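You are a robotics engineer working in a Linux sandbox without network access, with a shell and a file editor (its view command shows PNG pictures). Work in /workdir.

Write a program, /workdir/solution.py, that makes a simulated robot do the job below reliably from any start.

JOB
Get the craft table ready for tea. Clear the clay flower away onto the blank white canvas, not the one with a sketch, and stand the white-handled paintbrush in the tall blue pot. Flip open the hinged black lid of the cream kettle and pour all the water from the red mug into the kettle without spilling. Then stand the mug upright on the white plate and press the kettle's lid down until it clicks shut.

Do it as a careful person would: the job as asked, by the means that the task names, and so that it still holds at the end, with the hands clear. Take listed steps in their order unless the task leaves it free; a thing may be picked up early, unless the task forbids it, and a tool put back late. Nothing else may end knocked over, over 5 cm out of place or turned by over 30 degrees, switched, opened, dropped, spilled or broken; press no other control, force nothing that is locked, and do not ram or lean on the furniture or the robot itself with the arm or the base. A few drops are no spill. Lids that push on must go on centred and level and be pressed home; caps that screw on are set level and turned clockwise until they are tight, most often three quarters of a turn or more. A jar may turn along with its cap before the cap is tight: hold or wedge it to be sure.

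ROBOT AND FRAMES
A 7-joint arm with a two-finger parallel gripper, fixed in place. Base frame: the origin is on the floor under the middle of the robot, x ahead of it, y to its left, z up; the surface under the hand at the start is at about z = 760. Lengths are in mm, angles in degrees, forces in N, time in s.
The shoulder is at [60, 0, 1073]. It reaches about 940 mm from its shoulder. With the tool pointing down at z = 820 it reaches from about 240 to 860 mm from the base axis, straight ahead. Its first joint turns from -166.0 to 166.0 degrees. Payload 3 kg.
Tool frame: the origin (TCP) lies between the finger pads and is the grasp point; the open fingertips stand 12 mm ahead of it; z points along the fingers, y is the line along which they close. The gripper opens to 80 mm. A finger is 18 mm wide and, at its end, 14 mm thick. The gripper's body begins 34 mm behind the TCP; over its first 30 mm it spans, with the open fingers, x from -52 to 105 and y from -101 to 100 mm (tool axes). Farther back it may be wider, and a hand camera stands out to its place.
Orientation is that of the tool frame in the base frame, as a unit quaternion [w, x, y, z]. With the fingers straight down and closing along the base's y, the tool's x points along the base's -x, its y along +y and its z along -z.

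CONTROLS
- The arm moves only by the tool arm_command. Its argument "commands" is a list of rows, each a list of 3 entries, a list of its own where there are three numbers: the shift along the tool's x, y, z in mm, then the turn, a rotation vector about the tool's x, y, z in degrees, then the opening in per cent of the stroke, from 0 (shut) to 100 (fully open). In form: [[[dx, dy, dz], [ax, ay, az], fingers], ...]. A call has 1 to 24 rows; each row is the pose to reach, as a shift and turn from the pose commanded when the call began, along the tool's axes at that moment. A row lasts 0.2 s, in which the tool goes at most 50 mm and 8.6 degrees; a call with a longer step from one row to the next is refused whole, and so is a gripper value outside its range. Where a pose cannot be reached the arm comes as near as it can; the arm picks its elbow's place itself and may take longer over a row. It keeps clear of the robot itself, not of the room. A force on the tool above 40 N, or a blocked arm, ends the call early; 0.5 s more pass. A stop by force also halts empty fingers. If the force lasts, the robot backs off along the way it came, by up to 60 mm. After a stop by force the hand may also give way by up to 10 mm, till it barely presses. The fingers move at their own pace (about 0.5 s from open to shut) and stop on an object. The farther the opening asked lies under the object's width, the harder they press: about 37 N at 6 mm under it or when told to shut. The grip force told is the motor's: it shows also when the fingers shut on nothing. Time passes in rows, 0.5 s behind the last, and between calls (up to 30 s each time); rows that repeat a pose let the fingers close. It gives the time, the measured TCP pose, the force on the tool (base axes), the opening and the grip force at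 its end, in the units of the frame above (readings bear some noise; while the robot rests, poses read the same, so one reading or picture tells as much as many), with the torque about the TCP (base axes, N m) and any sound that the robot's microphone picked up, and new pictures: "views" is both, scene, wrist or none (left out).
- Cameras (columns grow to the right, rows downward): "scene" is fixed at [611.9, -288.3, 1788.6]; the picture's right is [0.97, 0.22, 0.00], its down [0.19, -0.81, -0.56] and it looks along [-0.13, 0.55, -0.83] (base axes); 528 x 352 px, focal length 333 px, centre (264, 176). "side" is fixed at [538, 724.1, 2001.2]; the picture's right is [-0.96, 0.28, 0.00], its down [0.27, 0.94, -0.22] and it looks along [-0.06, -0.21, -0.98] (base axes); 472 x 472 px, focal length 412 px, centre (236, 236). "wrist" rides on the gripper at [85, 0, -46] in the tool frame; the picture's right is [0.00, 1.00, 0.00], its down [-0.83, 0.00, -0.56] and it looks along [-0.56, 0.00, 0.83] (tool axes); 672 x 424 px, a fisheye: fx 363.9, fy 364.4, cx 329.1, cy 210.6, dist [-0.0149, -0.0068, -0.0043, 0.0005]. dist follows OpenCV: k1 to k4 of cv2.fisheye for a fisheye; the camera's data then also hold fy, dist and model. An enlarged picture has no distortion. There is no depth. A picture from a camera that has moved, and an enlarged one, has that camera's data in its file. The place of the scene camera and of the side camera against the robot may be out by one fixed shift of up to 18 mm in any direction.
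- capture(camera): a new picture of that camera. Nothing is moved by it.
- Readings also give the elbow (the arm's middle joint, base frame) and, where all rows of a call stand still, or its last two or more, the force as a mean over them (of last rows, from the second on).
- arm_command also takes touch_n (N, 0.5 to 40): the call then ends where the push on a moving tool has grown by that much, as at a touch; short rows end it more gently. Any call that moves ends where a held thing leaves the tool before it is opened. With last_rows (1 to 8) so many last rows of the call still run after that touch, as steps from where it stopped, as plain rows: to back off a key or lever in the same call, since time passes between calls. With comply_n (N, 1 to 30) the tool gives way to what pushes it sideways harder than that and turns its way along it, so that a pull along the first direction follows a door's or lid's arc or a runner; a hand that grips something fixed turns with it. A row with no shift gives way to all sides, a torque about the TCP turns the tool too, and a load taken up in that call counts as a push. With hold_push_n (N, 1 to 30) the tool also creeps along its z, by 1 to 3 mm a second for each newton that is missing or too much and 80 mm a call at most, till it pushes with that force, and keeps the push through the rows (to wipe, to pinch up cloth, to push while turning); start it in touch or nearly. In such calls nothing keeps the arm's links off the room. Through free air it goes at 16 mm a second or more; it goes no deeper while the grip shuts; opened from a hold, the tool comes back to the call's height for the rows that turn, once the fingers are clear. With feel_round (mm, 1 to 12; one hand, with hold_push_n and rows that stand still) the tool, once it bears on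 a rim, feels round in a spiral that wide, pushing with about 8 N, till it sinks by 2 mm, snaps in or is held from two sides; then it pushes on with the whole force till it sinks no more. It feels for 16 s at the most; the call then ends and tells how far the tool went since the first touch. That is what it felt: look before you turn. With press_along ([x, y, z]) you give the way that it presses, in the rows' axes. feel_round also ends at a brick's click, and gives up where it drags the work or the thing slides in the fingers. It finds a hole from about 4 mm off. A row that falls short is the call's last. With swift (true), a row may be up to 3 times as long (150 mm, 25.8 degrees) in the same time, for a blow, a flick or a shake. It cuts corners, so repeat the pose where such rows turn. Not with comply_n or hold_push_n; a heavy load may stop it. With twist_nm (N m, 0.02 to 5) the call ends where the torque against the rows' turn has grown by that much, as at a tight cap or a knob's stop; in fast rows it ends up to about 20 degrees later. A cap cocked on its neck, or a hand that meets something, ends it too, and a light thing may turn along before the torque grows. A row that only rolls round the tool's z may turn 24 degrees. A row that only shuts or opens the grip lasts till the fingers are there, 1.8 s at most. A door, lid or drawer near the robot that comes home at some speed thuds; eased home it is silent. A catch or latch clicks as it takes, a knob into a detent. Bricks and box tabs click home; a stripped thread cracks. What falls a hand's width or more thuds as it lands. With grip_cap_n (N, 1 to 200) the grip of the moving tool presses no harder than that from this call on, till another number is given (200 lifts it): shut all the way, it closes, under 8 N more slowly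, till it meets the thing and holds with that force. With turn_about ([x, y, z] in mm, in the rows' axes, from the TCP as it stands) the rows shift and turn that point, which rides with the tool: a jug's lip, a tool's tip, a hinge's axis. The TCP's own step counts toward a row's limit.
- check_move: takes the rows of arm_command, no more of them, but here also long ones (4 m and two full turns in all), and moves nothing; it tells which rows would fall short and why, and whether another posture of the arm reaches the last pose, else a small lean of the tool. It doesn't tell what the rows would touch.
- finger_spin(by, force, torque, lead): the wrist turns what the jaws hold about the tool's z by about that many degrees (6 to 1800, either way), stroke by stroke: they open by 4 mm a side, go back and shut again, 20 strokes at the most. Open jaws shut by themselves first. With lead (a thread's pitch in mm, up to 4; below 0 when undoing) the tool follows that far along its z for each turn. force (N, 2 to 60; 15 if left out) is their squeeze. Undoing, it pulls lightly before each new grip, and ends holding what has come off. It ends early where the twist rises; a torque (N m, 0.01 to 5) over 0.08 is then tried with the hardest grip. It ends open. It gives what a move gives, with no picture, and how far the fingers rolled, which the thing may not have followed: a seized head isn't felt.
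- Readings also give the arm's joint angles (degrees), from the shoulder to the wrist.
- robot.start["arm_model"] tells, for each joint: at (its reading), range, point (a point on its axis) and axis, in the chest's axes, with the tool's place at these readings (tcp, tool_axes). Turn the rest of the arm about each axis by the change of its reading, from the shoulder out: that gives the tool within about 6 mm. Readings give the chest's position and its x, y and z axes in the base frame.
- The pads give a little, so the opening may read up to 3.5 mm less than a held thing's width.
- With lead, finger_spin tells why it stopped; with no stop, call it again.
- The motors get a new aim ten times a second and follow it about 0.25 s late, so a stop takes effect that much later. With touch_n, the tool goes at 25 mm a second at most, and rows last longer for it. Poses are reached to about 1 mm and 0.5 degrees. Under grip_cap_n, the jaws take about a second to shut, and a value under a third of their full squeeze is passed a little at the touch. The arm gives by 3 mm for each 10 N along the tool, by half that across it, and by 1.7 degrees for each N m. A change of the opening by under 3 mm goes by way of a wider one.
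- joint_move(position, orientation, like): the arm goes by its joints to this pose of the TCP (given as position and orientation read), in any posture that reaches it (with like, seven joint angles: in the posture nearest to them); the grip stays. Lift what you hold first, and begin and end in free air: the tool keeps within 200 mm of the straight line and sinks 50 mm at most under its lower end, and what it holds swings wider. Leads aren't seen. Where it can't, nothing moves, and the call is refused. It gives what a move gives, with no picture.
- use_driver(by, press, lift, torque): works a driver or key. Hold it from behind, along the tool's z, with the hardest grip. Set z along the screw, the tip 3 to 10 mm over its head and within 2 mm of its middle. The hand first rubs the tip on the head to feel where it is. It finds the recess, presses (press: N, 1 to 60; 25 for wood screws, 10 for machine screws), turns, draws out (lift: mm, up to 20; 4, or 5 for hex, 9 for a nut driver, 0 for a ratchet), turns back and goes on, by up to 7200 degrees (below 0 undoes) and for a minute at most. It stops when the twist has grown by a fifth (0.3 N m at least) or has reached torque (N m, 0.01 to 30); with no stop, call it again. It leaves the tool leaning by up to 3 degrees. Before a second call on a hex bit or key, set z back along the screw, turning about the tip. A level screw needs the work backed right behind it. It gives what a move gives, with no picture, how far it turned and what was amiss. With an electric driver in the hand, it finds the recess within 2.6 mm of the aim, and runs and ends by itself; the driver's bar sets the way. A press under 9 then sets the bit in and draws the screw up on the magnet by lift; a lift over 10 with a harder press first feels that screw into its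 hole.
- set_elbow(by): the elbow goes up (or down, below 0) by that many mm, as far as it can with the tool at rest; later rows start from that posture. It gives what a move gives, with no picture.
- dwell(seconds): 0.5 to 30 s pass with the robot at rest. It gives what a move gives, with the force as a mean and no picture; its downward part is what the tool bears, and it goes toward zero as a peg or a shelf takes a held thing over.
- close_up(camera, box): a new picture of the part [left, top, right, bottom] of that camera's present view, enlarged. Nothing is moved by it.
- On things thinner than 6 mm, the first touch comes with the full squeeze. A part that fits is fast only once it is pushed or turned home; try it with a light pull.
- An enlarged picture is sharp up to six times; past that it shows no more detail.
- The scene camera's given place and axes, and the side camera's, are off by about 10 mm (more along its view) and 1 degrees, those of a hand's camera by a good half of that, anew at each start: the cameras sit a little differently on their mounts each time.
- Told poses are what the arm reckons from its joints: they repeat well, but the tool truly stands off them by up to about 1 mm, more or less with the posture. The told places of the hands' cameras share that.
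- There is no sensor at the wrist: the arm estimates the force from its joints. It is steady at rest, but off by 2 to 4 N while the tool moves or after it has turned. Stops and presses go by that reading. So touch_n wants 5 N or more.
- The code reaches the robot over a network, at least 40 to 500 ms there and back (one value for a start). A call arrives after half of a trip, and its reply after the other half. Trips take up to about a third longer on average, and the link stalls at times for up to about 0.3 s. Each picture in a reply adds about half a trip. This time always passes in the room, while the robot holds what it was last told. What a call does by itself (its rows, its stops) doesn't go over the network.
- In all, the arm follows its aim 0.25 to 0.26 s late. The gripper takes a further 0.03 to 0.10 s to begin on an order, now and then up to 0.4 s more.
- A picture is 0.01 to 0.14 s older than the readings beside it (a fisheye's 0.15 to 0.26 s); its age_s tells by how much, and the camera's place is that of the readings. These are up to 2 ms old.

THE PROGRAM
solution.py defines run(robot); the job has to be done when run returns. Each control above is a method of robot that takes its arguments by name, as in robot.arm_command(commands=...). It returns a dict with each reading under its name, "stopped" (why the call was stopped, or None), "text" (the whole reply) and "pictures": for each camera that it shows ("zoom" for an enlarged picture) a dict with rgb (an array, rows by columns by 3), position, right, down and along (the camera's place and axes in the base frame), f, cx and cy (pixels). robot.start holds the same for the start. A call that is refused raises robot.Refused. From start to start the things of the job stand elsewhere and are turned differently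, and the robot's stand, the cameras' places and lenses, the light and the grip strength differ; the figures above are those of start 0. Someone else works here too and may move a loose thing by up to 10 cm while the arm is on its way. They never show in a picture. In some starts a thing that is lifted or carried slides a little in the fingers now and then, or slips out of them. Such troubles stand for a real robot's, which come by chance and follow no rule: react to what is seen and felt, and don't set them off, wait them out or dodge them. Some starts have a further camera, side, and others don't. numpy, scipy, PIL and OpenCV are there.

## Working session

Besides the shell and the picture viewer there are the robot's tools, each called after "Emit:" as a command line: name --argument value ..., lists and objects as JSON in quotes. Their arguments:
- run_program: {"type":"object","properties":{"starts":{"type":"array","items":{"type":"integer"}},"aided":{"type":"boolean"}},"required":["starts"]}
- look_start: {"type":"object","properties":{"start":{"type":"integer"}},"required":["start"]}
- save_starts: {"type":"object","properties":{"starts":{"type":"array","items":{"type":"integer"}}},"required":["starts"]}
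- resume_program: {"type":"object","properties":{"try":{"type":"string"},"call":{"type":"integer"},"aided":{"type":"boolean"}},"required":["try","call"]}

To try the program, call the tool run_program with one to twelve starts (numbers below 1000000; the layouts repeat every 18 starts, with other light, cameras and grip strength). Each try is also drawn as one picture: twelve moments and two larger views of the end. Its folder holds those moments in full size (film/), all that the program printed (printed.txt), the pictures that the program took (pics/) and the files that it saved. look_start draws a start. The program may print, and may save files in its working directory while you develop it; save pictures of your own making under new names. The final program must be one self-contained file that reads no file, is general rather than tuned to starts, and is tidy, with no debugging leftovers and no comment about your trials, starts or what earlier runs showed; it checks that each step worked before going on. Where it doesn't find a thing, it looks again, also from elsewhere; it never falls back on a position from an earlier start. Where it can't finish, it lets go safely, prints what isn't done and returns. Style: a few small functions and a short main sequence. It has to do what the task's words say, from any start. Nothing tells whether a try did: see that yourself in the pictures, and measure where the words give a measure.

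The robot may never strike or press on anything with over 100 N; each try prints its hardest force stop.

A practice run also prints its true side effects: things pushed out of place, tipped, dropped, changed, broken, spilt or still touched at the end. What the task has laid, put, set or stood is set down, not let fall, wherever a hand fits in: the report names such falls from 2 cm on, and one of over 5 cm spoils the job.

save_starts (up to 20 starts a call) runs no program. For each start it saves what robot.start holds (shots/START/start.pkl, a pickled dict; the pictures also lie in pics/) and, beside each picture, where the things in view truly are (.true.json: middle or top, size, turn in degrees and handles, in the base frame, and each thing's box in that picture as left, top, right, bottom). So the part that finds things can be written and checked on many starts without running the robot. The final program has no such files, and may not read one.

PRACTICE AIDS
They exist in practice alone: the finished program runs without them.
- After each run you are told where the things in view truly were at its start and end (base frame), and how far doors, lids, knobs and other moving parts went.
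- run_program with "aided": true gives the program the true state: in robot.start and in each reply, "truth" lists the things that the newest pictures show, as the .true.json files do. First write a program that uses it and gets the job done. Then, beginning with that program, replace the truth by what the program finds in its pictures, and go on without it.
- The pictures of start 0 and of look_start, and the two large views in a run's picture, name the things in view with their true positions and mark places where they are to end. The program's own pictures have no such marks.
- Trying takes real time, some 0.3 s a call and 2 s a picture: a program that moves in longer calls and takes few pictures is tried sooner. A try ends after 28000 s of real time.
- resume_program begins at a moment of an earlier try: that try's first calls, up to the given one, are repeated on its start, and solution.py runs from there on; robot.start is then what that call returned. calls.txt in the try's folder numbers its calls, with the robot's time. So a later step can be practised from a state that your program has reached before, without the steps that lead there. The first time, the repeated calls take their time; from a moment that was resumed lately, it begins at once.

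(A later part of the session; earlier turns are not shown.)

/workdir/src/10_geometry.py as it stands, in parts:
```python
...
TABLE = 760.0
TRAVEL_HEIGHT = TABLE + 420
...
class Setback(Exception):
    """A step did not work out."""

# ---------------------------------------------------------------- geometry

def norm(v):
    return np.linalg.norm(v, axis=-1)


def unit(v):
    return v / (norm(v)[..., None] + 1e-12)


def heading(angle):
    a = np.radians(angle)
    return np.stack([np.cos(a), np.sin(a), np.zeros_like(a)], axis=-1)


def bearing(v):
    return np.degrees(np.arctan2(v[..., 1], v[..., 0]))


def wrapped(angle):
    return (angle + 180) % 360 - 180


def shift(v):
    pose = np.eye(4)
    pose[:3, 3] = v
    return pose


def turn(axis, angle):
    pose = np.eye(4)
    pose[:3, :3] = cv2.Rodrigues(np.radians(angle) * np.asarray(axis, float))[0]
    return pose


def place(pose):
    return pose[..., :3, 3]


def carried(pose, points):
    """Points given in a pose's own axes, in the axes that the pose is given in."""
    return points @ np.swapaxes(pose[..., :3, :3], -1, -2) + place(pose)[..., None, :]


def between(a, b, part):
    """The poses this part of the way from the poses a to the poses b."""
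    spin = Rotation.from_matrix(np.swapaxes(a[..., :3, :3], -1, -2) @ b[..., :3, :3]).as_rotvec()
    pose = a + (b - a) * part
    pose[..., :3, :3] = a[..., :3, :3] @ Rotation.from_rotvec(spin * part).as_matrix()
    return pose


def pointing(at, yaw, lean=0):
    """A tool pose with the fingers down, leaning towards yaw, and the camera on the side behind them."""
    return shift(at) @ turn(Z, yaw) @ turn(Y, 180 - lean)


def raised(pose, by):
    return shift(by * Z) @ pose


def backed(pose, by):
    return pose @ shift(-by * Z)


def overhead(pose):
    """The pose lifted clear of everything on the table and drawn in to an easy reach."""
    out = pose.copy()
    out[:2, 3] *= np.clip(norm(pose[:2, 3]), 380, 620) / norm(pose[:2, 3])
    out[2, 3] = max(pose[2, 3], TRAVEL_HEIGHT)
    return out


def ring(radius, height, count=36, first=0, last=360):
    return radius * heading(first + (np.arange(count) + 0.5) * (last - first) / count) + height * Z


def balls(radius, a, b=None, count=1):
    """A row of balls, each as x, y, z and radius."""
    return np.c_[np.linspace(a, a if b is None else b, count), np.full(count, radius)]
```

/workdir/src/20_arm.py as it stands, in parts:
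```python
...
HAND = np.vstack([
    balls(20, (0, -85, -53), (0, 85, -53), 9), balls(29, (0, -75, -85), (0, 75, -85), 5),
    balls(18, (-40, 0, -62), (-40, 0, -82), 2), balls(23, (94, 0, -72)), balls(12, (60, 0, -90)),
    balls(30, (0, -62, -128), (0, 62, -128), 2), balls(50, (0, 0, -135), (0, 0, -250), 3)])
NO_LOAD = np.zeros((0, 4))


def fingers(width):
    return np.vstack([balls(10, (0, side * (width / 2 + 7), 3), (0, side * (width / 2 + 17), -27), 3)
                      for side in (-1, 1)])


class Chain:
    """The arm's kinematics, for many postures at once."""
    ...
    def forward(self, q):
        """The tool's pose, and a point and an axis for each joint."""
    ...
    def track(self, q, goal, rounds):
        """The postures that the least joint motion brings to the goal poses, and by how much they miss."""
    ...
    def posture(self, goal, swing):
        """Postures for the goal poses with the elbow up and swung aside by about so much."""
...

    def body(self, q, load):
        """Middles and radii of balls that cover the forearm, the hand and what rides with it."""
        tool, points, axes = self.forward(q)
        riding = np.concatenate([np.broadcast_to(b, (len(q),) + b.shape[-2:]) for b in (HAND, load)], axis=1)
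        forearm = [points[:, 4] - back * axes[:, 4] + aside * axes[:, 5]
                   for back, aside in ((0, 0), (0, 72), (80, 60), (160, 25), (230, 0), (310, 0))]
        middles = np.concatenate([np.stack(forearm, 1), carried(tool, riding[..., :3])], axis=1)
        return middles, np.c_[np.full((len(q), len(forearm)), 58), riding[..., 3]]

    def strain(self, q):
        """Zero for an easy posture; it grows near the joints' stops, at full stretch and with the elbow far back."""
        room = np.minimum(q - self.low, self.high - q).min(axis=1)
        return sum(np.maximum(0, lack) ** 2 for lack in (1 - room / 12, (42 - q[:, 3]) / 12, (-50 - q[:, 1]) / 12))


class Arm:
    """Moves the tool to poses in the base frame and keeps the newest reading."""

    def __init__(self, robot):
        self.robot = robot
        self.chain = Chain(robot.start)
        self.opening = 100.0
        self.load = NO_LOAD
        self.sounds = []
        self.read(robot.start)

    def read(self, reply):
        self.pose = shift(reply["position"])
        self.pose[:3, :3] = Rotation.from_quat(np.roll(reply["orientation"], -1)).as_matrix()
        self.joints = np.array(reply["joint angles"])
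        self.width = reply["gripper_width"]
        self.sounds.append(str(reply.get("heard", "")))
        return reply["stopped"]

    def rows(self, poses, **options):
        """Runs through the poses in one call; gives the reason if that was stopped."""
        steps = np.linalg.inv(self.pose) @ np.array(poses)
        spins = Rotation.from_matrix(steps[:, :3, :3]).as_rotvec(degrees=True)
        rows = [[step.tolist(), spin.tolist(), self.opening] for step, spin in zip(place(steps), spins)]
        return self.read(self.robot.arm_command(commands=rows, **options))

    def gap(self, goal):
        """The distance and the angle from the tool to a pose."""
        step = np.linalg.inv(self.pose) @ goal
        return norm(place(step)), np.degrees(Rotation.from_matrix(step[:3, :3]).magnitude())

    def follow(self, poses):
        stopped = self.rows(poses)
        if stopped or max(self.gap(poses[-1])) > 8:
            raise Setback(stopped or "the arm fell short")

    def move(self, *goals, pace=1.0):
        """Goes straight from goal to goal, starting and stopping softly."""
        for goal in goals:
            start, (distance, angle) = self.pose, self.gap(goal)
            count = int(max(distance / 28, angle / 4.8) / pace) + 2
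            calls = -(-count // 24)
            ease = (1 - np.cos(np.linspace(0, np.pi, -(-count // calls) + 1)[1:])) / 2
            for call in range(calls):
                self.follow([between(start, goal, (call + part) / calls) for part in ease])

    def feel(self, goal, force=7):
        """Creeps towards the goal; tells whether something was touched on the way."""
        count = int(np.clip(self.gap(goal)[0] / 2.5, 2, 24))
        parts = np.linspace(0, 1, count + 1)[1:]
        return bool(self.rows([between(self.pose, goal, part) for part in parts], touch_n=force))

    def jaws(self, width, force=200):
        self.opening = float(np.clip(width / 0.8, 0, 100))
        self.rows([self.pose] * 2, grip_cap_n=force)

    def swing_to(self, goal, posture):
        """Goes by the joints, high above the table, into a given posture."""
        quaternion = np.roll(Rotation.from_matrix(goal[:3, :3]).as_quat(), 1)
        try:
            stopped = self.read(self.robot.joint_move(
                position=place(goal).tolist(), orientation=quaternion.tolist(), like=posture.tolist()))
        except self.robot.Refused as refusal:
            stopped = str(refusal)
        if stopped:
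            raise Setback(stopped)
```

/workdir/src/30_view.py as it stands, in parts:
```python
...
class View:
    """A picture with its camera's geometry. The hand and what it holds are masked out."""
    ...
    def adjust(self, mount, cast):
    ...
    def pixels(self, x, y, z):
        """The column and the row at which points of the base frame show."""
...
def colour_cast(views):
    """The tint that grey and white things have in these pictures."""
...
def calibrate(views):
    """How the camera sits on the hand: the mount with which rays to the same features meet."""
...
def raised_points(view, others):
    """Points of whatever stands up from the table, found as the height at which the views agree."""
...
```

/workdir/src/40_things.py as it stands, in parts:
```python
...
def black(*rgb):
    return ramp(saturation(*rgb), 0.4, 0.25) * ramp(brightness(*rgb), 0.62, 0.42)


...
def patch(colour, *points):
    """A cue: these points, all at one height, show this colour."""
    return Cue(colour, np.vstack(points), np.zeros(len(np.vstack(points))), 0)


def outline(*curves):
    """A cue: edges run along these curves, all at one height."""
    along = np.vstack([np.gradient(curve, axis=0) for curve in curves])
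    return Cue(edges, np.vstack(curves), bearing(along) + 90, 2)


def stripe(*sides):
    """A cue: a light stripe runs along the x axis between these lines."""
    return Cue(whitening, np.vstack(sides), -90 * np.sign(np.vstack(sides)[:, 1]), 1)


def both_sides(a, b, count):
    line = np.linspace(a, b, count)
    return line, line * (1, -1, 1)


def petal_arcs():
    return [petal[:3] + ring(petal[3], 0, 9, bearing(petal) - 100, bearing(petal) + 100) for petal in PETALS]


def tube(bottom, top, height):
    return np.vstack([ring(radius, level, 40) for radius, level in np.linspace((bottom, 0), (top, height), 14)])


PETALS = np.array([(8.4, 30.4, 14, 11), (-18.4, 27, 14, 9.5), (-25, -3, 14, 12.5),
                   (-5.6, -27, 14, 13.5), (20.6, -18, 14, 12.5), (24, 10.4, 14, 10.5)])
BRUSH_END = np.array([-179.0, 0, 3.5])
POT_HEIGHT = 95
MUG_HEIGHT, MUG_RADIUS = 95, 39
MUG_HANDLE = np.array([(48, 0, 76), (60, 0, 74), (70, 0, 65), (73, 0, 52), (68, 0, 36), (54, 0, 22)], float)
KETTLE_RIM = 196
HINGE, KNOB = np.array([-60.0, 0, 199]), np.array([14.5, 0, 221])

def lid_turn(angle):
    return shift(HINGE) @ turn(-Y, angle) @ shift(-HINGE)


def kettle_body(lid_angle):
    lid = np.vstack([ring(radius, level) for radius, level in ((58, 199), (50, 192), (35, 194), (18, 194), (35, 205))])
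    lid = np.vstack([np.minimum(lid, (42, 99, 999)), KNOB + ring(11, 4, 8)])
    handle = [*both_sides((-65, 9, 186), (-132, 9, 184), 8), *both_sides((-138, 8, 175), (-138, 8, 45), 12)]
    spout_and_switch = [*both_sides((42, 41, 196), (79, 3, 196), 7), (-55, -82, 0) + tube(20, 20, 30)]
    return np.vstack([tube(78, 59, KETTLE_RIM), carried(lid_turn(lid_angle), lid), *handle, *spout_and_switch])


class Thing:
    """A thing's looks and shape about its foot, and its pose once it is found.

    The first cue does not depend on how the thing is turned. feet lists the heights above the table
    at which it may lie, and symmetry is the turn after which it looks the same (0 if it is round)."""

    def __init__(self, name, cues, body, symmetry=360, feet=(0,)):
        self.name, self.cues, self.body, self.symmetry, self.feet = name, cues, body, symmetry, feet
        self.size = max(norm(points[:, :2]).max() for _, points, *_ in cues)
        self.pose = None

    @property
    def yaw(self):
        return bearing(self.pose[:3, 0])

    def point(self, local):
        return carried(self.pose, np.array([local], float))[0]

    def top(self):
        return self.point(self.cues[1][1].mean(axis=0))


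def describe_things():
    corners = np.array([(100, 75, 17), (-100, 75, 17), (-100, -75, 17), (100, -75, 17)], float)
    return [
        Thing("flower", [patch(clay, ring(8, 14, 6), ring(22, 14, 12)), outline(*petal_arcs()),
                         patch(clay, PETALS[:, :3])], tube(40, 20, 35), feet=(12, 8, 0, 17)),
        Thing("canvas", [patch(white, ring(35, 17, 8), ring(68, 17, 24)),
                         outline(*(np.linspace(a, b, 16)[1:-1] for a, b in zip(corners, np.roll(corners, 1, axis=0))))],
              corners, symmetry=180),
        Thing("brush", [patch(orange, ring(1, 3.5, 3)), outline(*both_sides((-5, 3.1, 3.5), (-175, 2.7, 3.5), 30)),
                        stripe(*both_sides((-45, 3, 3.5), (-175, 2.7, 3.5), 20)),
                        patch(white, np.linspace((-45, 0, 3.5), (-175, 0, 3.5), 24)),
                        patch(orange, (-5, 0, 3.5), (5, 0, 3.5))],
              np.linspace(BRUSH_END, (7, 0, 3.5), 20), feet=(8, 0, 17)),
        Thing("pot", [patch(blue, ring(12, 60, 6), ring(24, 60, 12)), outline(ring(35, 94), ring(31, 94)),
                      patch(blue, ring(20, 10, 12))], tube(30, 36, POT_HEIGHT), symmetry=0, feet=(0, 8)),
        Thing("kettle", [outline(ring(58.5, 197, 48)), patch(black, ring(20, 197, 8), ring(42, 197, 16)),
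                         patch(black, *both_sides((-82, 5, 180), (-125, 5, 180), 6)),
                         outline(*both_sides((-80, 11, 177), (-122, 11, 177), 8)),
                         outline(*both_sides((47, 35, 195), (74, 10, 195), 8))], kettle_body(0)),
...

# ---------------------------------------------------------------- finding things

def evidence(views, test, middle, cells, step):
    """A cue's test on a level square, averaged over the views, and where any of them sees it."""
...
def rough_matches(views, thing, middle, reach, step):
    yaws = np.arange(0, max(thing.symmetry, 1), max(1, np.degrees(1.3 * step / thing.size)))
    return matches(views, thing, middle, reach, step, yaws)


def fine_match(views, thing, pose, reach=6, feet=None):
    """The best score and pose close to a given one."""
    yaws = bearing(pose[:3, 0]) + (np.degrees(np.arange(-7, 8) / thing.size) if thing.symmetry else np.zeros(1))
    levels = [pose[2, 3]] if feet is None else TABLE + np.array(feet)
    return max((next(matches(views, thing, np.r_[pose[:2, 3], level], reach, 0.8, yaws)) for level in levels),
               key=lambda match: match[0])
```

View /workdir/v/a.png

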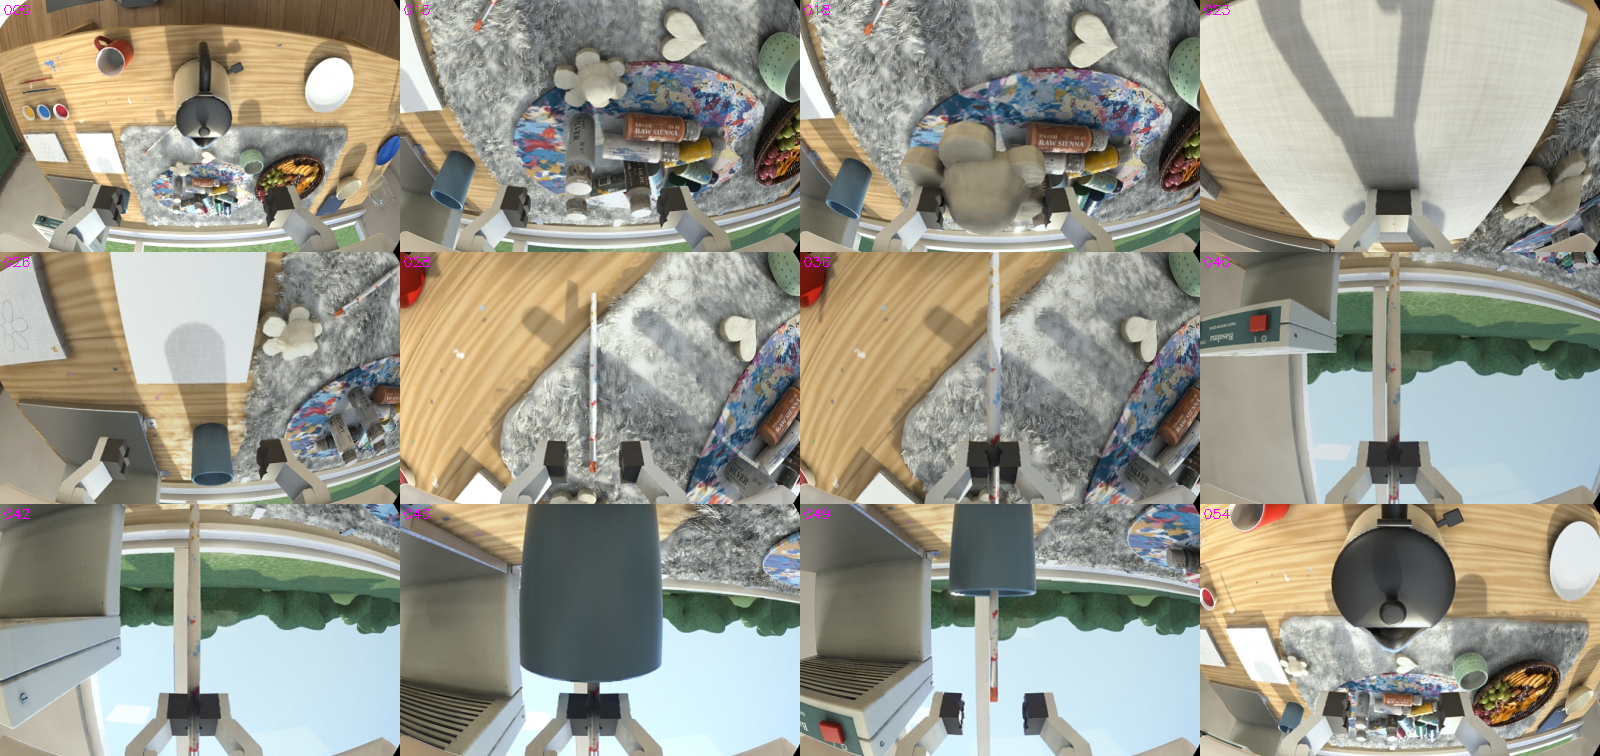

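```bash
cd /workdir && python - <<'E'
p='src/10_geometry.py'; s=open(p).read()
a=s.index('def overhead'); b=s.index('def ring')
s=s[:a]+'''def yaw_and_lean(pose):
    yaw = bearing(pose[:3, 1]) - 90
    return yaw, np.degrees(np.arctan2(pose[:3, 2] @ heading(yaw), -pose[2, 2]))


def sweep(a, b, count=5):
    """Poses high above the table that lead round the robot from a to b without winding up the wrist."""
    def polar(pose):
        around, (yaw, lean) = bearing(place(pose)), yaw_and_lean(pose)
        return around, np.clip(norm(pose[:2, 3]), 380, 620), max(pose[2, 3], TRAVEL_HEIGHT), wrapped(yaw - around), lean

    return [pointing(radius * heading(around) + height * Z, around + twist, lean)
            for around, radius, height, twist, lean in np.linspace(polar(a), polar(b), count)]


'''+s[b:]
s=s.replace('''def pointing(''','''def apart(a, b):
    """The distance and the angle between poses."""
    cosine = ((a[..., :3, :3] * b[..., :3, :3]).sum(axis=(-1, -2)) - 1) / 2
    return norm(place(b) - place(a)), np.degrees(np.arccos(np.clip(cosine, -1, 1)))


def duration(a, b):
    """How many rows it takes from pose to pose at an easy pace."""
    distance, angle = apart(a, b)
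    return np.hypot(distance / 30, angle / 5)


def pointing(''')
s=s.replace('''

# ---------------------------------------------------------------- geometry''','''

def require(condition, trouble):
    if not condition:
        raise Setback(trouble)


# ---------------------------------------------------------------- geometry''')
open(p,'w').write(s)

p='src/20_arm.py'; s=open(p).read()
a=s.index('    def body(self'); b=s.index('    def strain')
s=s[:a]+'''    def forearm(self, q):
        """The middles of balls that cover the forearm."""
        _, points, axes = self.forward(q)
        return np.stack([points[:, 4] - back * axes[:, 4] + aside * axes[:, 5]
                         for back, aside in ((0, 0), (0, 72), (80, 60), (160, 25), (230, 0), (310, 0))], 1)

'''+s[b:]
s=s.replace("NO_LOAD = np.zeros((0, 4))\n","FOREARM_RADIUS = 58\n")
s=s[:s.index('class Arm')]+'''class Arm:
    """Moves the tool to poses in the base frame and keeps the newest reading."""

    def __init__(self, robot):
        self.robot = robot
        self.chain = Chain(robot.start)
        self.opening = 100.0
        self.sounds = ""
        self.read(robot.start)

    def read(self, reply):
        self.pose = shift(reply["position"])
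        self.pose[:3, :3] = Rotation.from_quat(np.roll(reply["orientation"], -1)).as_matrix()
        self.joints = np.array(reply["joint angles"])
        self.width = reply["gripper_width"]
        self.sounds += str(reply.get("heard", ""))
        return reply["stopped"]

    def call(self, control, **arguments):
        """Gives the reason if the call was stopped or refused."""
        try:
            return self.read(control(**arguments))
        except self.robot.Refused as refusal:
            return str(refusal)

    def rows(self, poses, **options):
        steps = np.linalg.inv(self.pose) @ np.array(poses)
        spins = Rotation.from_matrix(steps[:, :3, :3]).as_rotvec(degrees=True)
        rows = [[step.tolist(), spin.tolist(), self.opening] for step, spin in zip(place(steps), spins)]
        return self.call(self.robot.arm_command, commands=rows, **options)

    def move(self, *goals, pace=1.0):
        """Goes straight from goal to goal, starting and stopping softly."""
        way = np.array([self.pose, *goals])
        times = np.cumsum([0, *(duration(way[:-1], way[1:]) / pace + 0.01)])
        count = int(times[-1]) + 2
        calls = -(-count // 24)
        ease = (1 - np.cos(np.linspace(0, np.pi, -(-count // calls) + 1)[1:])) / 2
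        for call in range(calls):
            marks = np.interp((call + ease) / calls * times[-1], times, np.arange(len(way))) - 1e-9
            poses = [between(way[int(mark)], way[int(mark) + 1], mark % 1) for mark in marks]
            stopped = self.rows(poses)
            require(not stopped and max(apart(self.pose, poses[-1])) < 10, stopped or "the arm fell short")

    def feel(self, goal, force=7):
        """Creeps towards the goal; tells whether something was touched on the way."""
        count = int(np.clip(apart(self.pose, goal)[0] / 2, 2, 24))
        parts = np.linspace(0, 1, count + 1)[1:]
        return bool(self.rows([between(self.pose, goal, part) for part in parts], touch_n=force))

    def jaws(self, width, force=200):
        self.opening = float(np.clip(width / 0.8, 0, 100))
        self.rows([self.pose] * 2, grip_cap_n=force)

    def swing_to(self, goal, posture):
        """Goes by the joints into a given posture, or else straight to its pose."""
        quaternion = np.roll(Rotation.from_matrix(goal[:3, :3]).as_quat(), 1)
        if self.call(self.robot.joint_move, position=place(goal).tolist(), orientation=quaternion.tolist(),
                     like=posture.tolist()):
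            self.move(goal)
'''
open(p,'w').write(s)

p='src/40_things.py'; s=open(p).read()
a=s.index('class Thing'); b=s.index('# ---------------------------------------------------------------- finding things')
s=s[:a]+'''class Thing:
    """A thing's looks and shape about its foot, and its pose once it is found.

    The first cue does not depend on how the thing is turned, and a match counts from the score enough on.
    feet lists the heights above the table at which the thing may lie, and symmetry is the turn after which
    it looks the same (0 if it is round)."""

    def __init__(self, name, cues, enough, body, symmetry=360, feet=(0,)):
        self.name, self.cues, self.enough, self.body, self.symmetry, self.feet = name, cues, enough, body, symmetry, feet
        self.size = max(norm(cue.points[:, :2]).max() for cue in cues)
        self.pose = None
        self.clutter = np.zeros((0, 3))

    @property
    def yaw(self):
        return bearing(self.pose[:3, 0])

    def point(self, local):
        return carried(self.pose, np.array([local], float))[0]

    def top(self):
        return self.point(self.cues[1].points.mean(axis=0))


def describe_things():
    corners = np.array([(100, 75, 17), (-100, 75, 17), (-100, -75, 17), (100, -75, 17)], float)
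    sides = [np.linspace(a, b, 16)[1:-1] for a, b in zip(corners, np.roll(corners, 1, axis=0))]
    flower = [patch(clay, ring(8, 14, 6), ring(22, 14, 12)), outline(*petal_arcs()), patch(clay, PETALS[:, :3])]
    canvas = [patch(white, ring(35, 17, 8), ring(68, 17, 24)), outline(*sides)]
    brush = [patch(orange, ring(1, 3.5, 3)), outline(*both_sides((-5, 3.1, 3.5), (-175, 2.7, 3.5), 30)),
             stripe(*both_sides((-45, 3, 3.5), (-175, 2.7, 3.5), 20)),
             patch(white, np.linspace((-45, 0, 3.5), (-175, 0, 3.5), 24)), patch(orange, (-5, 0, 3.5), (5, 0, 3.5))]
    pot = [patch(blue, ring(12, 60, 6), ring(24, 60, 12)), outline(ring(35, 94), ring(31, 94)),
           patch(blue, ring(20, 10, 12))]
    kettle = [outline(ring(58.5, 197, 48)), patch(grey, ring(20, 197, 8), ring(42, 197, 16)),
              patch(black, *both_sides((-82, 5, 180), (-125, 5, 180), 6)),
              outline(*both_sides((-80, 11, 177), (-122, 11, 177), 8)),
              outline(*both_sides((47, 35, 195), (74, 10, 195), 8))]
    mug = [outline(ring(37.7, 95)), patch(grey, ring(15, 95, 6), ring(31, 95, 16)), patch(red, ring(42, 60)),
           patch(red, *both_sides((66, 4, 62), (72, 4, 62), 2))]
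    plate = [outline(ring(99, 19, 60)), patch(white, ring(45, 19, 8), ring(88, 19, 24))]
    return [Thing("flower", flower, 0.15, tube(40, 20, 35), feet=(12, 8, 0, 17)),
            Thing("canvas", canvas, 0.5, np.vstack(sides), symmetry=180),
            Thing("brush", brush, 0.14, np.linspace(BRUSH_END, (7, 0, 3.5), 20), feet=(8, 0, 17)),
            Thing("pot", pot, 0.17, tube(30, 36, POT_HEIGHT), symmetry=0, feet=(0, 8)),
            Thing("kettle", kettle, 0.025, kettle_body(0)),
            Thing("mug", mug, 0.04, np.vstack([tube(MUG_RADIUS, MUG_RADIUS, MUG_HEIGHT), MUG_HANDLE + 5 * X]), feet=(0, 7)),
            Thing("plate", plate, 0.35, tube(70, 100, 20), symmetry=0)]


'''+s[b:]
s+='''

def pencil_marks(views, canvas):
    """The share of a canvas that thin dark lines cover."""
    def thin_and_dark(r, g, b):
        level = cv2.GaussianBlur(np.log(g + 0.05), (0, 0), 1)
        return cv2.medianBlur(np.uint8(np.clip(200 + 100 * level, 0, 255)), 11) / 100 - 2 - level

    darkness = evidence(views, thin_and_dark, canvas.top(), 50, 0.9)[0]
    return np.mean(darkness > 0.03)


def lid_angle(views, kettle):
    """How far the kettle's lid stands open: the angle at which it shows black in all views."""
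    lid = np.vstack([ring(25, 201, 8), np.minimum(ring(50, 199, 20), (36, 99, 999))])

    def blackness(view, angle):
        spots = view.pixels(*carried(kettle.pose @ lid_turn(angle), lid).T[:, None])
        *rgb, shown = cv2.split(cv2.remap(view.layers, *spots, cv2.INTER_LINEAR))
        return np.mean(np.where(shown > 0.98, black(*rgb), 0.5))

    return max(range(0, LID_OPEN + 1, 2), key=lambda angle: sum(blackness(view, angle) for view in views))
'''
s=s.replace("KETTLE_RIM = 196\n","KETTLE_RIM, LID_OPEN = 196, 82\n")
open(p,'w').write(s)
E
cat > src/50_plan.py <<'E'


# ---------------------------------------------------------------- choosing a way

Option = namedtuple("Option", "cost poses")


def room(obstacles, middles, radii):
    """For each set of balls, the smallest gap to the obstacles."""
    radii = np.broadcast_to(radii, middles.shape[1:2])
    return np.min([obstacles.query(middles[:, radii == r], distance_upper_bound=r + 40)[0].min(axis=1) - r
                   for r in set(radii)], axis=0)


def rehearse(chain, q, ways, riding, solid, untouchable):
    """For each way: its cost, its worst miss and its smallest gap, when the arm follows it from the postures q.

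    The hand and the arm keep clear of all solid points, what rides with the hand of the untouchable ones."""
    total, misses, gaps = 0, [], []
    for a, b in zip(np.swapaxes(ways, 0, 1)[:-1], np.swapaxes(ways, 0, 1)[1:]):
        costs = []
        for part in np.linspace(0, 1, int(duration(a, b).max()) + 2)[1:]:
            tool = between(a, b, part)
            q, miss = chain.track(q, tool, 3)
            hand = carried(tool, HAND[:, :3])
            gap = np.min([room(solid, hand, HAND[:, 3]), room(solid, chain.forearm(q), FOREARM_RADIUS),
                          room(untouchable, carried(tool, riding[:, :3]), riding[:, 3]),
                          (hand[..., 2] - HAND[:, 3]).min(axis=1) - TABLE - 8], axis=0)
            costs.append(chain.strain(q) + miss + np.maximum(0, (28 - gap) / 10) ** 3)
            misses.append(miss)
            gaps.append(gap)
        total = total + np.max(costs, axis=0)
    return total, np.max(misses, axis=0), np.min(gaps, axis=0)


def columns(points):
    """The points with all that lies under them, since what is seen from above may reach down to the table."""
    stack = np.vstack([points - depth * Z for depth in range(0, 320, 12)])
    return stack[stack[:, 2] > TABLE + 20]
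E
cat > src/60_scene.py <<'E'


# ---------------------------------------------------------------- the robot at the table

Hold = namedtuple("Hold", "thing grip width load sight")
EMPTY = Hold(None, None, 0, np.zeros((0, 4)), (-0.5, 0, 1))


class Workplace:
    """What the robot knows of the table and of its own hand, and how it gets about."""

    def __init__(self, robot):
        self.robot, self.arm = robot, Arm(robot)
        self.things = describe_things()
        self.flower, self.canvas, self.brush, self.pot, self.kettle, self.mug, self.plate = self.things
        self.mount, self.cast = np.zeros(6), np.ones(3)
        self.overview, self.way, self.hold, self.lid = [], [], EMPTY, 0

    def holds(self, thing):
        """Tells whether the thing is in the fingers. One that has slipped out is looked for under them."""
        if self.hold.thing and self.arm.width < self.hold.width / 2:
            self.let_go(40)
        return self.hold.thing is thing

    def let_go(self, width):
        self.hold.thing.pose = self.arm.pose @ self.hold.grip
        self.hold.thing.pose[2, 3] = TABLE
        self.hold = EMPTY
        self.arm.jaws(width)

    def riding(self):
        return np.vstack([fingers(self.arm.width), self.hold.load])

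    def obstacles(self, clutter, *spared):
        bodies = [carried(thing.pose, thing.body) for thing in self.things
                  if thing.pose is not None and thing not in (self.hold.thing, *spared)]
        return cKDTree(np.vstack([columns(clutter), *bodies]))

    def go(self, options, target, touch=False, low=False, beam=EMPTY.load):
        """Picks the best of the ways at the target and goes to its beginning; gives its poses."""
        arm, steady = self.arm, self.hold.thing in (self.flower, self.mug)
        costs = np.array([option.cost for option in options])
        if steady:
            ways = np.array([[arm.pose, *([] if low else sweep(arm.pose, poses[0])), *poses] for _, poses in options])
            postures = np.tile(arm.joints, (len(ways), 1))
        else:
            ways = np.array([[sweep(poses[0], poses[0], 1)[0], *poses] for _, poses in options] * 3)
            swings = np.repeat([0, -35, 35], len(options))
            costs, postures = np.tile(costs, 3) + abs(swings) / 100, arm.chain.posture(ways[:, 0], swings)
        efforts, misses, gaps = rehearse(arm.chain, postures, ways, np.vstack([self.riding(), beam]),
                                         self.obstacles(target.clutter), self.obstacles(target.clutter, touch and target))
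        best = np.argmin(costs + efforts + 1000 * (misses > 4))
        require(misses[best] <= 4, f"the {target.name} is out of reach")
        self.way = list(ways[best, -len(options[0].poses):])
        if steady and not low:
            arm.move(ways[best, 1], pace=0.6)
            arm.move(*ways[best, 2:6], pace=0.6)
        elif not steady:
            self.swing_over(ways[best, 0], postures[best])
        arm.move(self.way[0], pace=0.6 if steady else 1)
        return self.way

    def swing_over(self, goal, posture):
        turned = abs(bearing(place(goal)) - bearing(place(self.arm.pose)))
        first, *stages, _ = sweep(self.arm.pose, goal, int(turned / 50) + 2)
        self.arm.move(first)
        for stage in stages:
            self.arm.swing_to(stage, self.arm.chain.posture(stage[None], 0)[0])
        self.arm.swing_to(goal, posture)

    def back_out(self):
        """Returns to the beginning of the present way from wherever on it the tool is."""
        here = self.arm.pose
        detours = [duration(a, here) + duration(here, b) - duration(a, b) for a, b in zip(self.way, self.way[1:])]
        if detours:
            nearest, *rest = self.way[np.argmin(detours)::-1]
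            self.arm.move(nearest, pace=0.5)
            self.arm.move(nearest, *rest, pace=0.8)
        self.way = []

    def snap(self):
        self.robot.dwell(seconds=0.5)
        picture = self.robot.capture(camera="wrist")["pictures"]["wrist"]
        return View(picture, self.arm.pose, np.vstack([self.riding(), HAND[:9]]) + (0, 0, 0, 4), self.mount, self.cast)

    def survey(self, first, last):
        """Takes pictures from high up between two bearings."""
        self.overview = []
        for around, (radius, height, twist, lean) in zip(np.linspace(first, last, 11), itertools.cycle(SURVEY)):
            goal = pointing(radius * heading(around) + (TABLE + height) * Z, around + twist, lean)
            if self.hold.thing in (self.flower, self.mug):
                goal = pointing(place(goal), around + 3 * twist, yaw_and_lean(self.arm.pose)[1])
                self.arm.move(*sweep(self.arm.pose, goal), pace=0.6)
            else:
                self.swing_over(goal, self.arm.chain.posture(goal[None], 0)[0])
            self.overview.append(self.snap())

    def sightings(self, thing):
        return rough_matches(self.overview, thing, np.array([350, 0, TABLE + thing.feet[0]]), 1000, 3)

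    def take_stock(self):
        """Surveys the table, learns how the camera sits on the hand and notes where each thing seems to be."""
        self.survey(75, -50)
        self.mount, self.cast = calibrate(self.overview), colour_cast(self.overview)
        for view in self.overview:
            view.adjust(self.mount, self.cast)
        for thing in self.things:
            thing.pose = next(self.sightings(thing))[1]

    def viewpoint(self, pose, point, distance):
        """The pose shifted so that the camera has a free view of the point."""
        eye = carried(pose, np.array([EYE + distance * unit(np.array(self.hold.sight))]))[0]
        return shift(point - eye) @ pose

    def look_round(self, thing):
        """Takes four pictures from close together above the place where the thing should be."""
        point, sight, options = thing.top(), unit(np.array(self.hold.sight)), []
        steady = self.hold.thing in (self.flower, self.mug)
        for lean in [yaw_and_lean(self.arm.pose)[1]] if steady else range(-20, 41, 10):
            for twist in range(-120, 121, 20):
                pose = pointing(point, bearing(point) + twist, lean)
                ray = pose[:3, :3] @ sight
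                slant = np.degrees(np.arccos(-ray[2])) - (45 if thing is self.pot else 10)
                behind_lid = thing is self.kettle and max(0, ray @ thing.pose[:3, 0])
                distance = max(340, (TABLE + 385 - point[2]) / -ray[2])
                options.append(Option((slant / 15) ** 2 + (twist / 90) ** 2 + 12 * behind_lid ** 2,
                                      [self.viewpoint(pose, point, distance)]))
        middle, = self.go(options, thing, touch=True, beam=balls(35, EYE + 120 * sight, EYE + 300 * sight, 6))
        views, outward = [self.snap()], bearing(place(middle))
        for inward, aside, up in ((15, 50, 0), (55, 0, 25), (25, -45, 10)):
            self.arm.move(shift(aside * heading(outward + 90) - inward * heading(outward) + up * Z) @ middle, pace=0.6)
            views.append(self.snap())
        return views

    def examine(self, thing):
        """Looks closely for the thing near where it should be; tells whether it is there."""
        views, near = self.look_round(thing), np.r_[thing.top()[:2], TABLE + thing.feet[0]]
        for _, rough in itertools.islice(rough_matches(views, thing, near, 200, 2), 3):
            score, pose = fine_match(views, thing, rough, feet=thing.feet)
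            if score > thing.enough and not (thing is self.canvas and pencil_marks(views, pose) > 0.01):
                thing.pose = pose
                self.note_surroundings(thing, views)
                return True
        return False

    def note_surroundings(self, thing, views):
        if thing is self.kettle:
            self.lid = lid_angle(views, thing)
            thing.body = kettle_body(self.lid)
        else:
            points = raised_points(views[0], views[1:])
            known = cKDTree(self.obstacles(points[:0]).data[:, :2])
            thing.clutter = points[(known.query(points[:, :2])[0] > 14) & (norm(points - thing.top()) > 45)]

    def find(self, thing):
        """Looks where the thing was last seen, then wherever the survey suggests, then surveys anew."""
        if self.examine(thing):
            return
        for bearings in (None, (-80, 105)):
            if bearings:
                self.survey(*bearings)
            for _, thing.pose in itertools.islice(self.sightings(thing), 3):
                if self.examine(thing):
                    return
        raise Setback(f"the {thing.name} is nowhere to be seen")

    def approach(self, thing, options, low=False):
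        """Like go, but each way begins with a last look to see that the thing is still in its place.

        Of a way's first pose only the orientation counts. Gives the other poses, set right sideways."""
        distance = 170 + norm(thing.body[:, :2] - thing.body[:, :2].mean(axis=0)).max()
        look, *poses = self.go([Option(cost, [self.viewpoint(first, thing.top(), distance), *rest])
                                for cost, (first, *rest) in options], thing, touch=True, low=low)
        score, seen = fine_match([self.snap()], thing, thing.pose, reach=12)
        require(score > thing.enough / 2 and apart(seen, thing.pose)[0] < 11, f"the {thing.name} is not where it was")
        drift = place(seen @ np.linalg.inv(thing.pose) @ poses[1]) - place(poses[1])
        self.way[1:] = [shift(look[:3, 1] * (look[:3, 1] @ drift)) @ pose for pose in poses]
        return self.way[1:]
E
python - <<'E'
p='/workdir/src/60_scene.py'; s=open(p).read()
s=s.replace("\n\n\nclass Workplace","\nEYE = np.array([85.0, 0, -46])\nSURVEY = ((380, 510, 0, 0), (620, 420, 25, -20), (380, 510, 0, 12), (620, 420, -25, -10))\n\n\nclass Workplace")
open(p,'w').write(s)
p='/workdir/src/40_things.py'; s=open(p).read()
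s=s.replace("def pencil_marks(views, canvas):\n    \"\"\"The share of a canvas that","def pencil_marks(views, pose):\n    \"\"\"The share of the canvas at this pose that").replace("canvas.top(), 50","place(pose) + CANVAS_HEIGHT * Z, 50").replace("POT_HEIGHT = 95\n","CANVAS_HEIGHT, POT_HEIGHT = 17, 95\n")
open(p,'w').write(s)
E
cat > src/70_steps.py <<'E'


# ---------------------------------------------------------------- picking up and setting down

def pick_up(work, thing, grips, opening, force, widths):
    """Takes the thing with the best of the grips, each a cost and a tool pose; gives the thing's pose in the hand."""
    arm = work.arm
    arm.jaws(opening)
    above, grip = work.approach(thing, [Option(cost, [pose, backed(raised(pose, 30), 20), pose]) for cost, pose in grips])
    arm.move(above, raised(grip, 24), pace=0.6)
    if arm.feel(raised(grip, -5)):
        require(arm.pose[2, 3] < grip[2, 3] + 6, f"a finger came down on the {thing.name}")
        arm.move(raised(arm.pose, 1.5))
    arm.jaws(0, force)
    require(widths[0] < arm.width < widths[1], f"the fingers missed the {thing.name}")
    return np.linalg.inv(arm.pose) @ thing.pose


def lift(work, thing, grip, shape, sight):
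    load = np.c_[carried(grip, shape[:, :3]), shape[:, 3]]
    work.hold = Hold(thing, grip, work.arm.width, load, sight)
    work.back_out()
    require(work.holds(thing), f"the {thing.name} slipped out")


def set_down(work, pose, opening):
    """Lowers what is held until it rests, at about this pose, and opens the fingers."""
    arm, thing = work.arm, work.hold.thing
    touched = arm.feel(raised(pose, -12), 6)
    if not touched or arm.pose[2, 3] > pose[2, 3] + 8:
        touched = arm.feel(raised(pose, -25), 8)
    require(work.holds(thing), f"the {thing.name} slipped out")
    require(touched and arm.pose[2, 3] < pose[2, 3] + 35, f"the {thing.name} did not come to rest")
    work.let_go(opening)


def resting_ways(work, spots):
    """Ways to stand what is held on one of the spots, each a cost and a point, turned in any direction."""
    options = []
    for (cost, spot), yaw in itertools.product(spots, range(0, 360, 15)):
        pose = shift(spot) @ turn(Z, yaw) @ np.linalg.inv(work.hold.grip)
        options.append(Option(cost + apart(work.arm.pose, pose)[1] / 200, [pose, raised(pose, 45), pose]))
    return options


# ---------------------------------------------------------------- the steps of the job

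def take_flower(work):
    flower = work.flower
    grips = [(cost + ((lean - 20) / 25) ** 2, flower.pose @ pointing((x, y, 14), across + side, lean))
             for cost, x, y, across in FLOWER_GRIPS for side in (-90, 90) for lean in range(-20, 31, 5)]
    grip = pick_up(work, flower, grips, 80, 25, (45, 79))
    lift(work, flower, grip, np.c_[ring(24, 16, 8), np.full(8, 18)], (-0.3, 0, 1))


def clear_flower(work):
    """lay the clay flower on the blank canvas"""
    flower, canvas = work.flower, work.canvas
    work.find(canvas)
    if not work.holds(flower):
        work.find(flower)
        take_flower(work)
    middle = canvas.top()
    spots = [(0.3, middle), (0, middle + 15 * heading(bearing(middle - work.pot.top())))]
    above, pose = work.approach(canvas, resting_ways(work, spots), low=True)
    work.arm.move(above, raised(pose, 25), pace=0.5)
    set_down(work, pose, 80)
    work.back_out()
    work.find(flower)
    require(max(abs(place(np.linalg.inv(canvas.pose) @ flower.pose)[:2]) - (60, 35)) < 0, "it is not well on the canvas")


def take_brush(work):
    brush = work.brush
    grips = [(abs(along + 60) / 25 + abs(lean + 30) / 15, brush.pose @ pointing((along, 0, 15), 0, lean))
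             for along in (-45, -60, -75) for lean in (-30, -20, -10, 0)]
    grip = pick_up(work, brush, grips, 32, 200, (3, 11))
    lift(work, brush, grip, np.c_[brush.body, np.full(len(brush.body), 5)], (-0.4, 0.3, 1))


def potting_ways(work):
    options, floor = [], work.pot.point((0, 0, 4))
    for twist, tilt in itertools.product(range(-90, 91, 10), (0, 8, 16)):
        yaw = bearing(floor) + twist
        standing = shift(floor + 0.8 * tilt * heading(yaw)) @ turn(Z, yaw) @ turn(Y, -90 + tilt) @ shift(-BRUSH_END)
        standing = shift(floor - 0.8 * tilt * heading(yaw)) @ turn(Z, yaw) @ turn(Y, -90 + tilt) @ shift(-BRUSH_END)
        pose = standing @ np.linalg.inv(work.hold.grip)
        above = shift(0.8 * tilt * heading(yaw)) @ raised(pose, POT_HEIGHT + 20)
        options.append(Option(abs(twist) / 90 + tilt / 16, [pointing(floor, yaw, 20), above, pose, backed(pose, 90)]))
    return options


def stand_brush(work):
    """stand the white-handled paintbrush in the blue pot"""
    work.find(work.pot)
    if not work.holds(work.brush):
        work.find(work.brush)
        take_brush(work)
    above, pose, away = work.approach(work.pot, potting_ways(work))
    work.arm.move(above, pace=0.7)
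    set_down(work, pose, 50)
    work.brush.pose = None
    work.arm.move(away, pace=0.4)
    work.way = []
    work.find(work.pot)


def knob_ways(work, angles):
    """Ways to come at the lid's knob and lead it through these angles."""
    options = []
    for side, first, last in itertools.product((1, -1), (-10, 0, 10), (30, 40)):
        def holding(angle):
            knob = carried(lid_turn(angle), KNOB[None])[0]
            lean = side * (first + (last - first) * angle / LID_OPEN)
            return work.kettle.pose @ backed(pointing(knob, 90 - 90 * side, lean), 3)

        poses = [holding(angle) for angle in angles]
        options.append(Option(abs(first) / 20, [holding(0), backed(poses[0], 60), *poses, backed(poses[-1], 70)]))
    return options


def lead_lid(work, first, last):
    """Takes the lid by its knob and turns it from one angle to another."""
    arm = work.arm
    work.kettle.body = kettle_body(0)
    arm.jaws(48)
    before, grip, *arc, _ = work.approach(work.kettle, knob_ways(work, np.linspace(first, last, 12)))
    arm.move(before)
    require(not arm.feel(grip), "a finger came down on the lid")
    arm.jaws(0, 18)
    require(15 < arm.width < 30, "the fingers missed the lid's knob")
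    arm.move(*arc, pace=0.3)
    arm.jaws(48)
    work.way = []
    arm.move(backed(arm.pose, 70), pace=0.5)


def open_lid(work):
    """flip the kettle's lid open"""
    work.find(work.kettle)
    if work.lid < 60:
        lead_lid(work, 0, LID_OPEN - 1)
        work.find(work.kettle)
    require(work.lid >= 60, "the lid did not stay open")


def take_mug(work):
    mug = work.mug
    grips = [(abs(handle - 200) / 150 + abs(lean - 30) / 15,
              mug.pose @ turn(Z, -side * handle) @ pointing((0, side * (MUG_RADIUS - 2.5), MUG_HEIGHT - 7), 0, lean))
             for side in (-1, 1) for handle in range(140, 281, 20) for lean in (22, 30)]
    grip = pick_up(work, mug, grips, 34, 200, (2.5, 12))
    shape = np.vstack([balls(MUG_RADIUS, 39 * Z, 56 * Z, 2), np.c_[MUG_HANDLE, np.full(len(MUG_HANDLE), 9)],
                       *(np.c_[ring(31, level, 14), np.full(14, 9)] for level in (8, 88))])
    lift(work, mug, grip, shape, (-0.25, -grip[1, 3] / 60, 1))


def pouring_ways(work):
    """Ways to tip the mug about its lip over the kettle's mouth."""
    grip, options = work.hold.grip, []
    ahead = yaw_and_lean(np.linalg.inv(grip))[0]
    from_lip = shift((-MUG_RADIUS, 0, -MUG_HEIGHT)) @ turn(Z, -ahead) @ np.linalg.inv(grip)
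    for yaw, height in itertools.product(range(0, 360, 10), (40, 65, 95, 125)):
        lip = work.kettle.point((6, 0, KETTLE_RIM)) - 14 * heading(yaw)
        poses = [shift(lip + max(height, least) * Z) @ turn(Z, yaw) @ turn(Y, tilt) @ from_lip
                 for tilt, least in ((0, 105 + height), (30, 75 + height / 1.5), (55, 50 + height / 1.5), (75, 50), (95, 0), (118, 0))]
        options.append(Option(height / 30, poses))
    return options


def pour_water(work):
    """pour the water from the red mug into the kettle"""
    if not work.holds(work.mug):
        work.find(work.mug)
        take_mug(work)
    work.find(work.kettle)
    require(work.lid >= 60, "the lid is not open")
    way = work.go(pouring_ways(work), work.kettle)
    work.arm.move(*way[1:3], pace=0.6)
    for pose in way[3:]:
        work.arm.move(pose, pace=0.3)
    work.robot.dwell(seconds=3)
    require(work.holds(work.mug), "the mug slipped out")
    work.back_out()


def stand_mug(work):
    """stand the mug on the white plate"""
    mug, plate = work.mug, work.plate
    if not work.holds(mug):
        work.find(mug)
        take_mug(work)
    work.find(plate)
    middle = plate.point((0, 0, 6))
    spots = [(back / 10, middle - back * heading(bearing(middle))) for back in (0, 14)]
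    above, pose = work.approach(plate, resting_ways(work, spots))
    work.arm.move(above, raised(pose, 28), pace=0.6)
    set_down(work, pose, 34)
    work.back_out()
    work.find(mug)
    require(norm((place(mug.pose) - middle)[:2]) < 35, "the mug is not well on the plate")


def shut_lid(work):
    """press the kettle's lid shut"""
    arm = work.arm
    work.find(work.kettle)
    if work.lid > 40:
        arm.sounds = ""
        lead_lid(work, LID_OPEN - 1, 3)
    arm.jaws(0)
    knob = work.kettle.point(KNOB + 16 * Z)
    presses = [pointing(knob, yaw) for yaw in range(0, 360, 30)]
    above, pose = work.approach(work.kettle, [Option(apart(arm.pose, pose)[1] / 90, [pose, raised(pose, 35), pose])
                                              for pose in presses])
    arm.move(above)
    pressed = arm.feel(raised(pose, -10), 15)
    work.back_out()
    require(pressed and "click" in arm.sounds, "no click was heard")


# ---------------------------------------------------------------- the job

def attempt(step, work):
    """Tries a step until it has worked, drawing back after each setback; tells whether it did."""
    for _ in range(5):
        try:
            if work.holds(None):
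                work.arm.jaws(work.arm.width + 25)
            work.back_out()
            step(work)
            return True
        except Setback as trouble:
            print(f"Setback while trying to {step.__doc__}: {trouble}")
    return False


def run(robot):
    work = Workplace(robot)
    work.take_stock()
    for step in (clear_flower, stand_brush, open_lid, pour_water, stand_mug, shut_lid):
        if not attempt(step, work):
            print("Not done:", step.__doc__)
            return
E
sed -i '/standing = shift(floor + 0.8/d' src/70_steps.py
cat > dev/trace.py <<'E'

# ---- dev tracing
import pickle as _pk, time as _tm, sys as _sys
np.set_printoptions(precision=1,suppress=True,linewidth=200)
_T={}; _LOG=[]; _N=[0,0.0]
def note(*a): print('[%d %.0fs]'%tuple(_N),*a,file=open('notes.txt','a'))
_NM={'flower':'clay flower','canvas':'blank canvas','brush':'flat paintbrush','pot':'brush pot','plate':'side plate','mug':'mug','kettle':'kettle'}
def _true(name):
    t=_T.get(_NM[name])
    if not t: return None
    c=np.array(t.get('centre',t.get('top')),float); y=t['yaw']; c[2]=t.get('foot_top_z',[760])[0]
    if name=='flower': y+=180
    if name=='brush': c+=86*heading(y)
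    if name=='mug': c-=19*heading(y)
    if name=='kettle': y+=180; c+=30*heading(y)
    return shift(c)@turn(Z,y)
def _err(p,th):
    q=_true(th.name)
    if q is None: return 'at(%.0f,%.0f,%.0f|%.0f)'%(*place(p),bearing(p[:3,0]))
    sym=th.symmetry; dy=wrapped(bearing(p[:3,0])-bearing(q[:3,0])); dy=0 if not sym else wrapped(dy*360/sym)*sym/360
    return 'err(%.1f,%.1f,%.0f|%.1f)'%(*(place(p)-place(q)),dy)
class _Spy:
    def __init__(s,r):
        s.r=r; s.start=r.start; s.Refused=r.Refused; s.see(r.start)
    def see(s,o):
        for t in o.get('truth') or []:
            old=_T.get(t['name']); _T[t['name']]=t
            if old and 'centre' in t and norm(np.subtract(t['centre'],old['centre']))>4: note('   TRUTH',t['name'],old['centre'],old.get('yaw'),'->',t['centre'],t.get('yaw'),'tilt',t.get('tilt'),t.get('now',''))
    def __getattr__(s,n):
        def f(**k):
            _N[0]+=1
            try: o=getattr(s.r,n)(**k)
            except s.Refused as e: note('REFUSED',n,e); raise
            _N[1]=o.get('time',_N[1]); s.see(o)
            if 'touch_n' in k or o.get('stopped') or o.get('heard') or ('grip_cap_n' in k and k['commands'][0][2]==0):
                note('  ',n[:3],{a:b for a,b in k.items() if a.endswith('_n')},'z',o.get('position',[0]*3)[2],'w',o.get('gripper_width'),'F',o.get('contact_force'),str(o.get('stopped') or '')[:50],o.get('heard',''))
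            return o
        return f
def _wrap(name,after,owner=None):
    g=globals(); f=getattr(owner,name) if owner else g[name]
    def w(*a,**k):
        t=_tm.process_time(); r=f(*a,**k); after(r,_tm.process_time()-t,*a,**k); return r
    w.__doc__=f.__doc__
    if owner: setattr(owner,name,w)
    else: g[name]=w
_wrap('fine_match',lambda r,t,v,th,*a,**k: note('match',th.name,len(v),'%.3f'%r[0],_err(r[1],th)))
_wrap('pencil_marks',lambda r,t,*a: note('pencil %.4f'%r))
_wrap('lid_angle',lambda r,t,*a: note('lid',r))
_wrap('calibrate',lambda r,t,*a: note('mount',r.round(2).tolist()))
def _reh(r,t,chain,q,ways,*a):
    L=_sys._getframe(2).f_locals; c=L['costs']; b=np.argmin(c+r[0]+1000*(r[1]>4)); p=ways[b,-1]; y,l=yaw_and_lean(p)
    note('plan',L['target'].name,_sys._getframe(3).f_code.co_name,'n',len(q),'%.1fs pref %.1f effort %.1f miss %.1f gap %.0f'%(t,c[b],r[0][b],r[1][b],min(r[2][b],99)),'twist %.0f lean %.0f'%(wrapped(y-bearing(place(p))),l),place(p).round())
_wrap('rehearse',_reh)
_wrap('snap',lambda v,t,w: _LOG.append((_N[0],_sys._getframe(2).f_code.co_name,getattr(_sys._getframe(2).f_locals.get('thing'),'name',''),v.picture,v.tool,v.riding,dict(_T))),Workplace)
_wrap('take_stock',lambda r,t,w: note('stock %.0fs'%t,*[th.name+' '+_err(th.pose,th) for th in w.things]) or _W.append(w),Workplace)
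_wrap('attempt',lambda r,t,step,w: note('=====',step.__name__,r))
_W=[]; _run=run; _req=require
def require(c,trouble):
    if not c: note('SETBACK',trouble)
    _req(c,trouble)
def run(robot):
    try: _run(_Spy(robot))
    finally:
        w=_W[0]; _pk.dump((_LOG,w.mount,w.cast,{k:v for k,v in robot.start.items() if k!='pictures'},{t.name:t.clutter for t in w.things}),open('log.pkl','wb'))
E
cat > mk.sh <<'E'
cat /workdir/src/*.py $1 > /workdir/solution.py && python -m py_compile /workdir/solution.py && wc -l /workdir/solution.py
E
sh mk.sh dev/trace.py; df -h /workdir | tail -1
```

```text
1156 /workdir/solution.py
/dev/vda        252G  1.8G   80G   3% /
```

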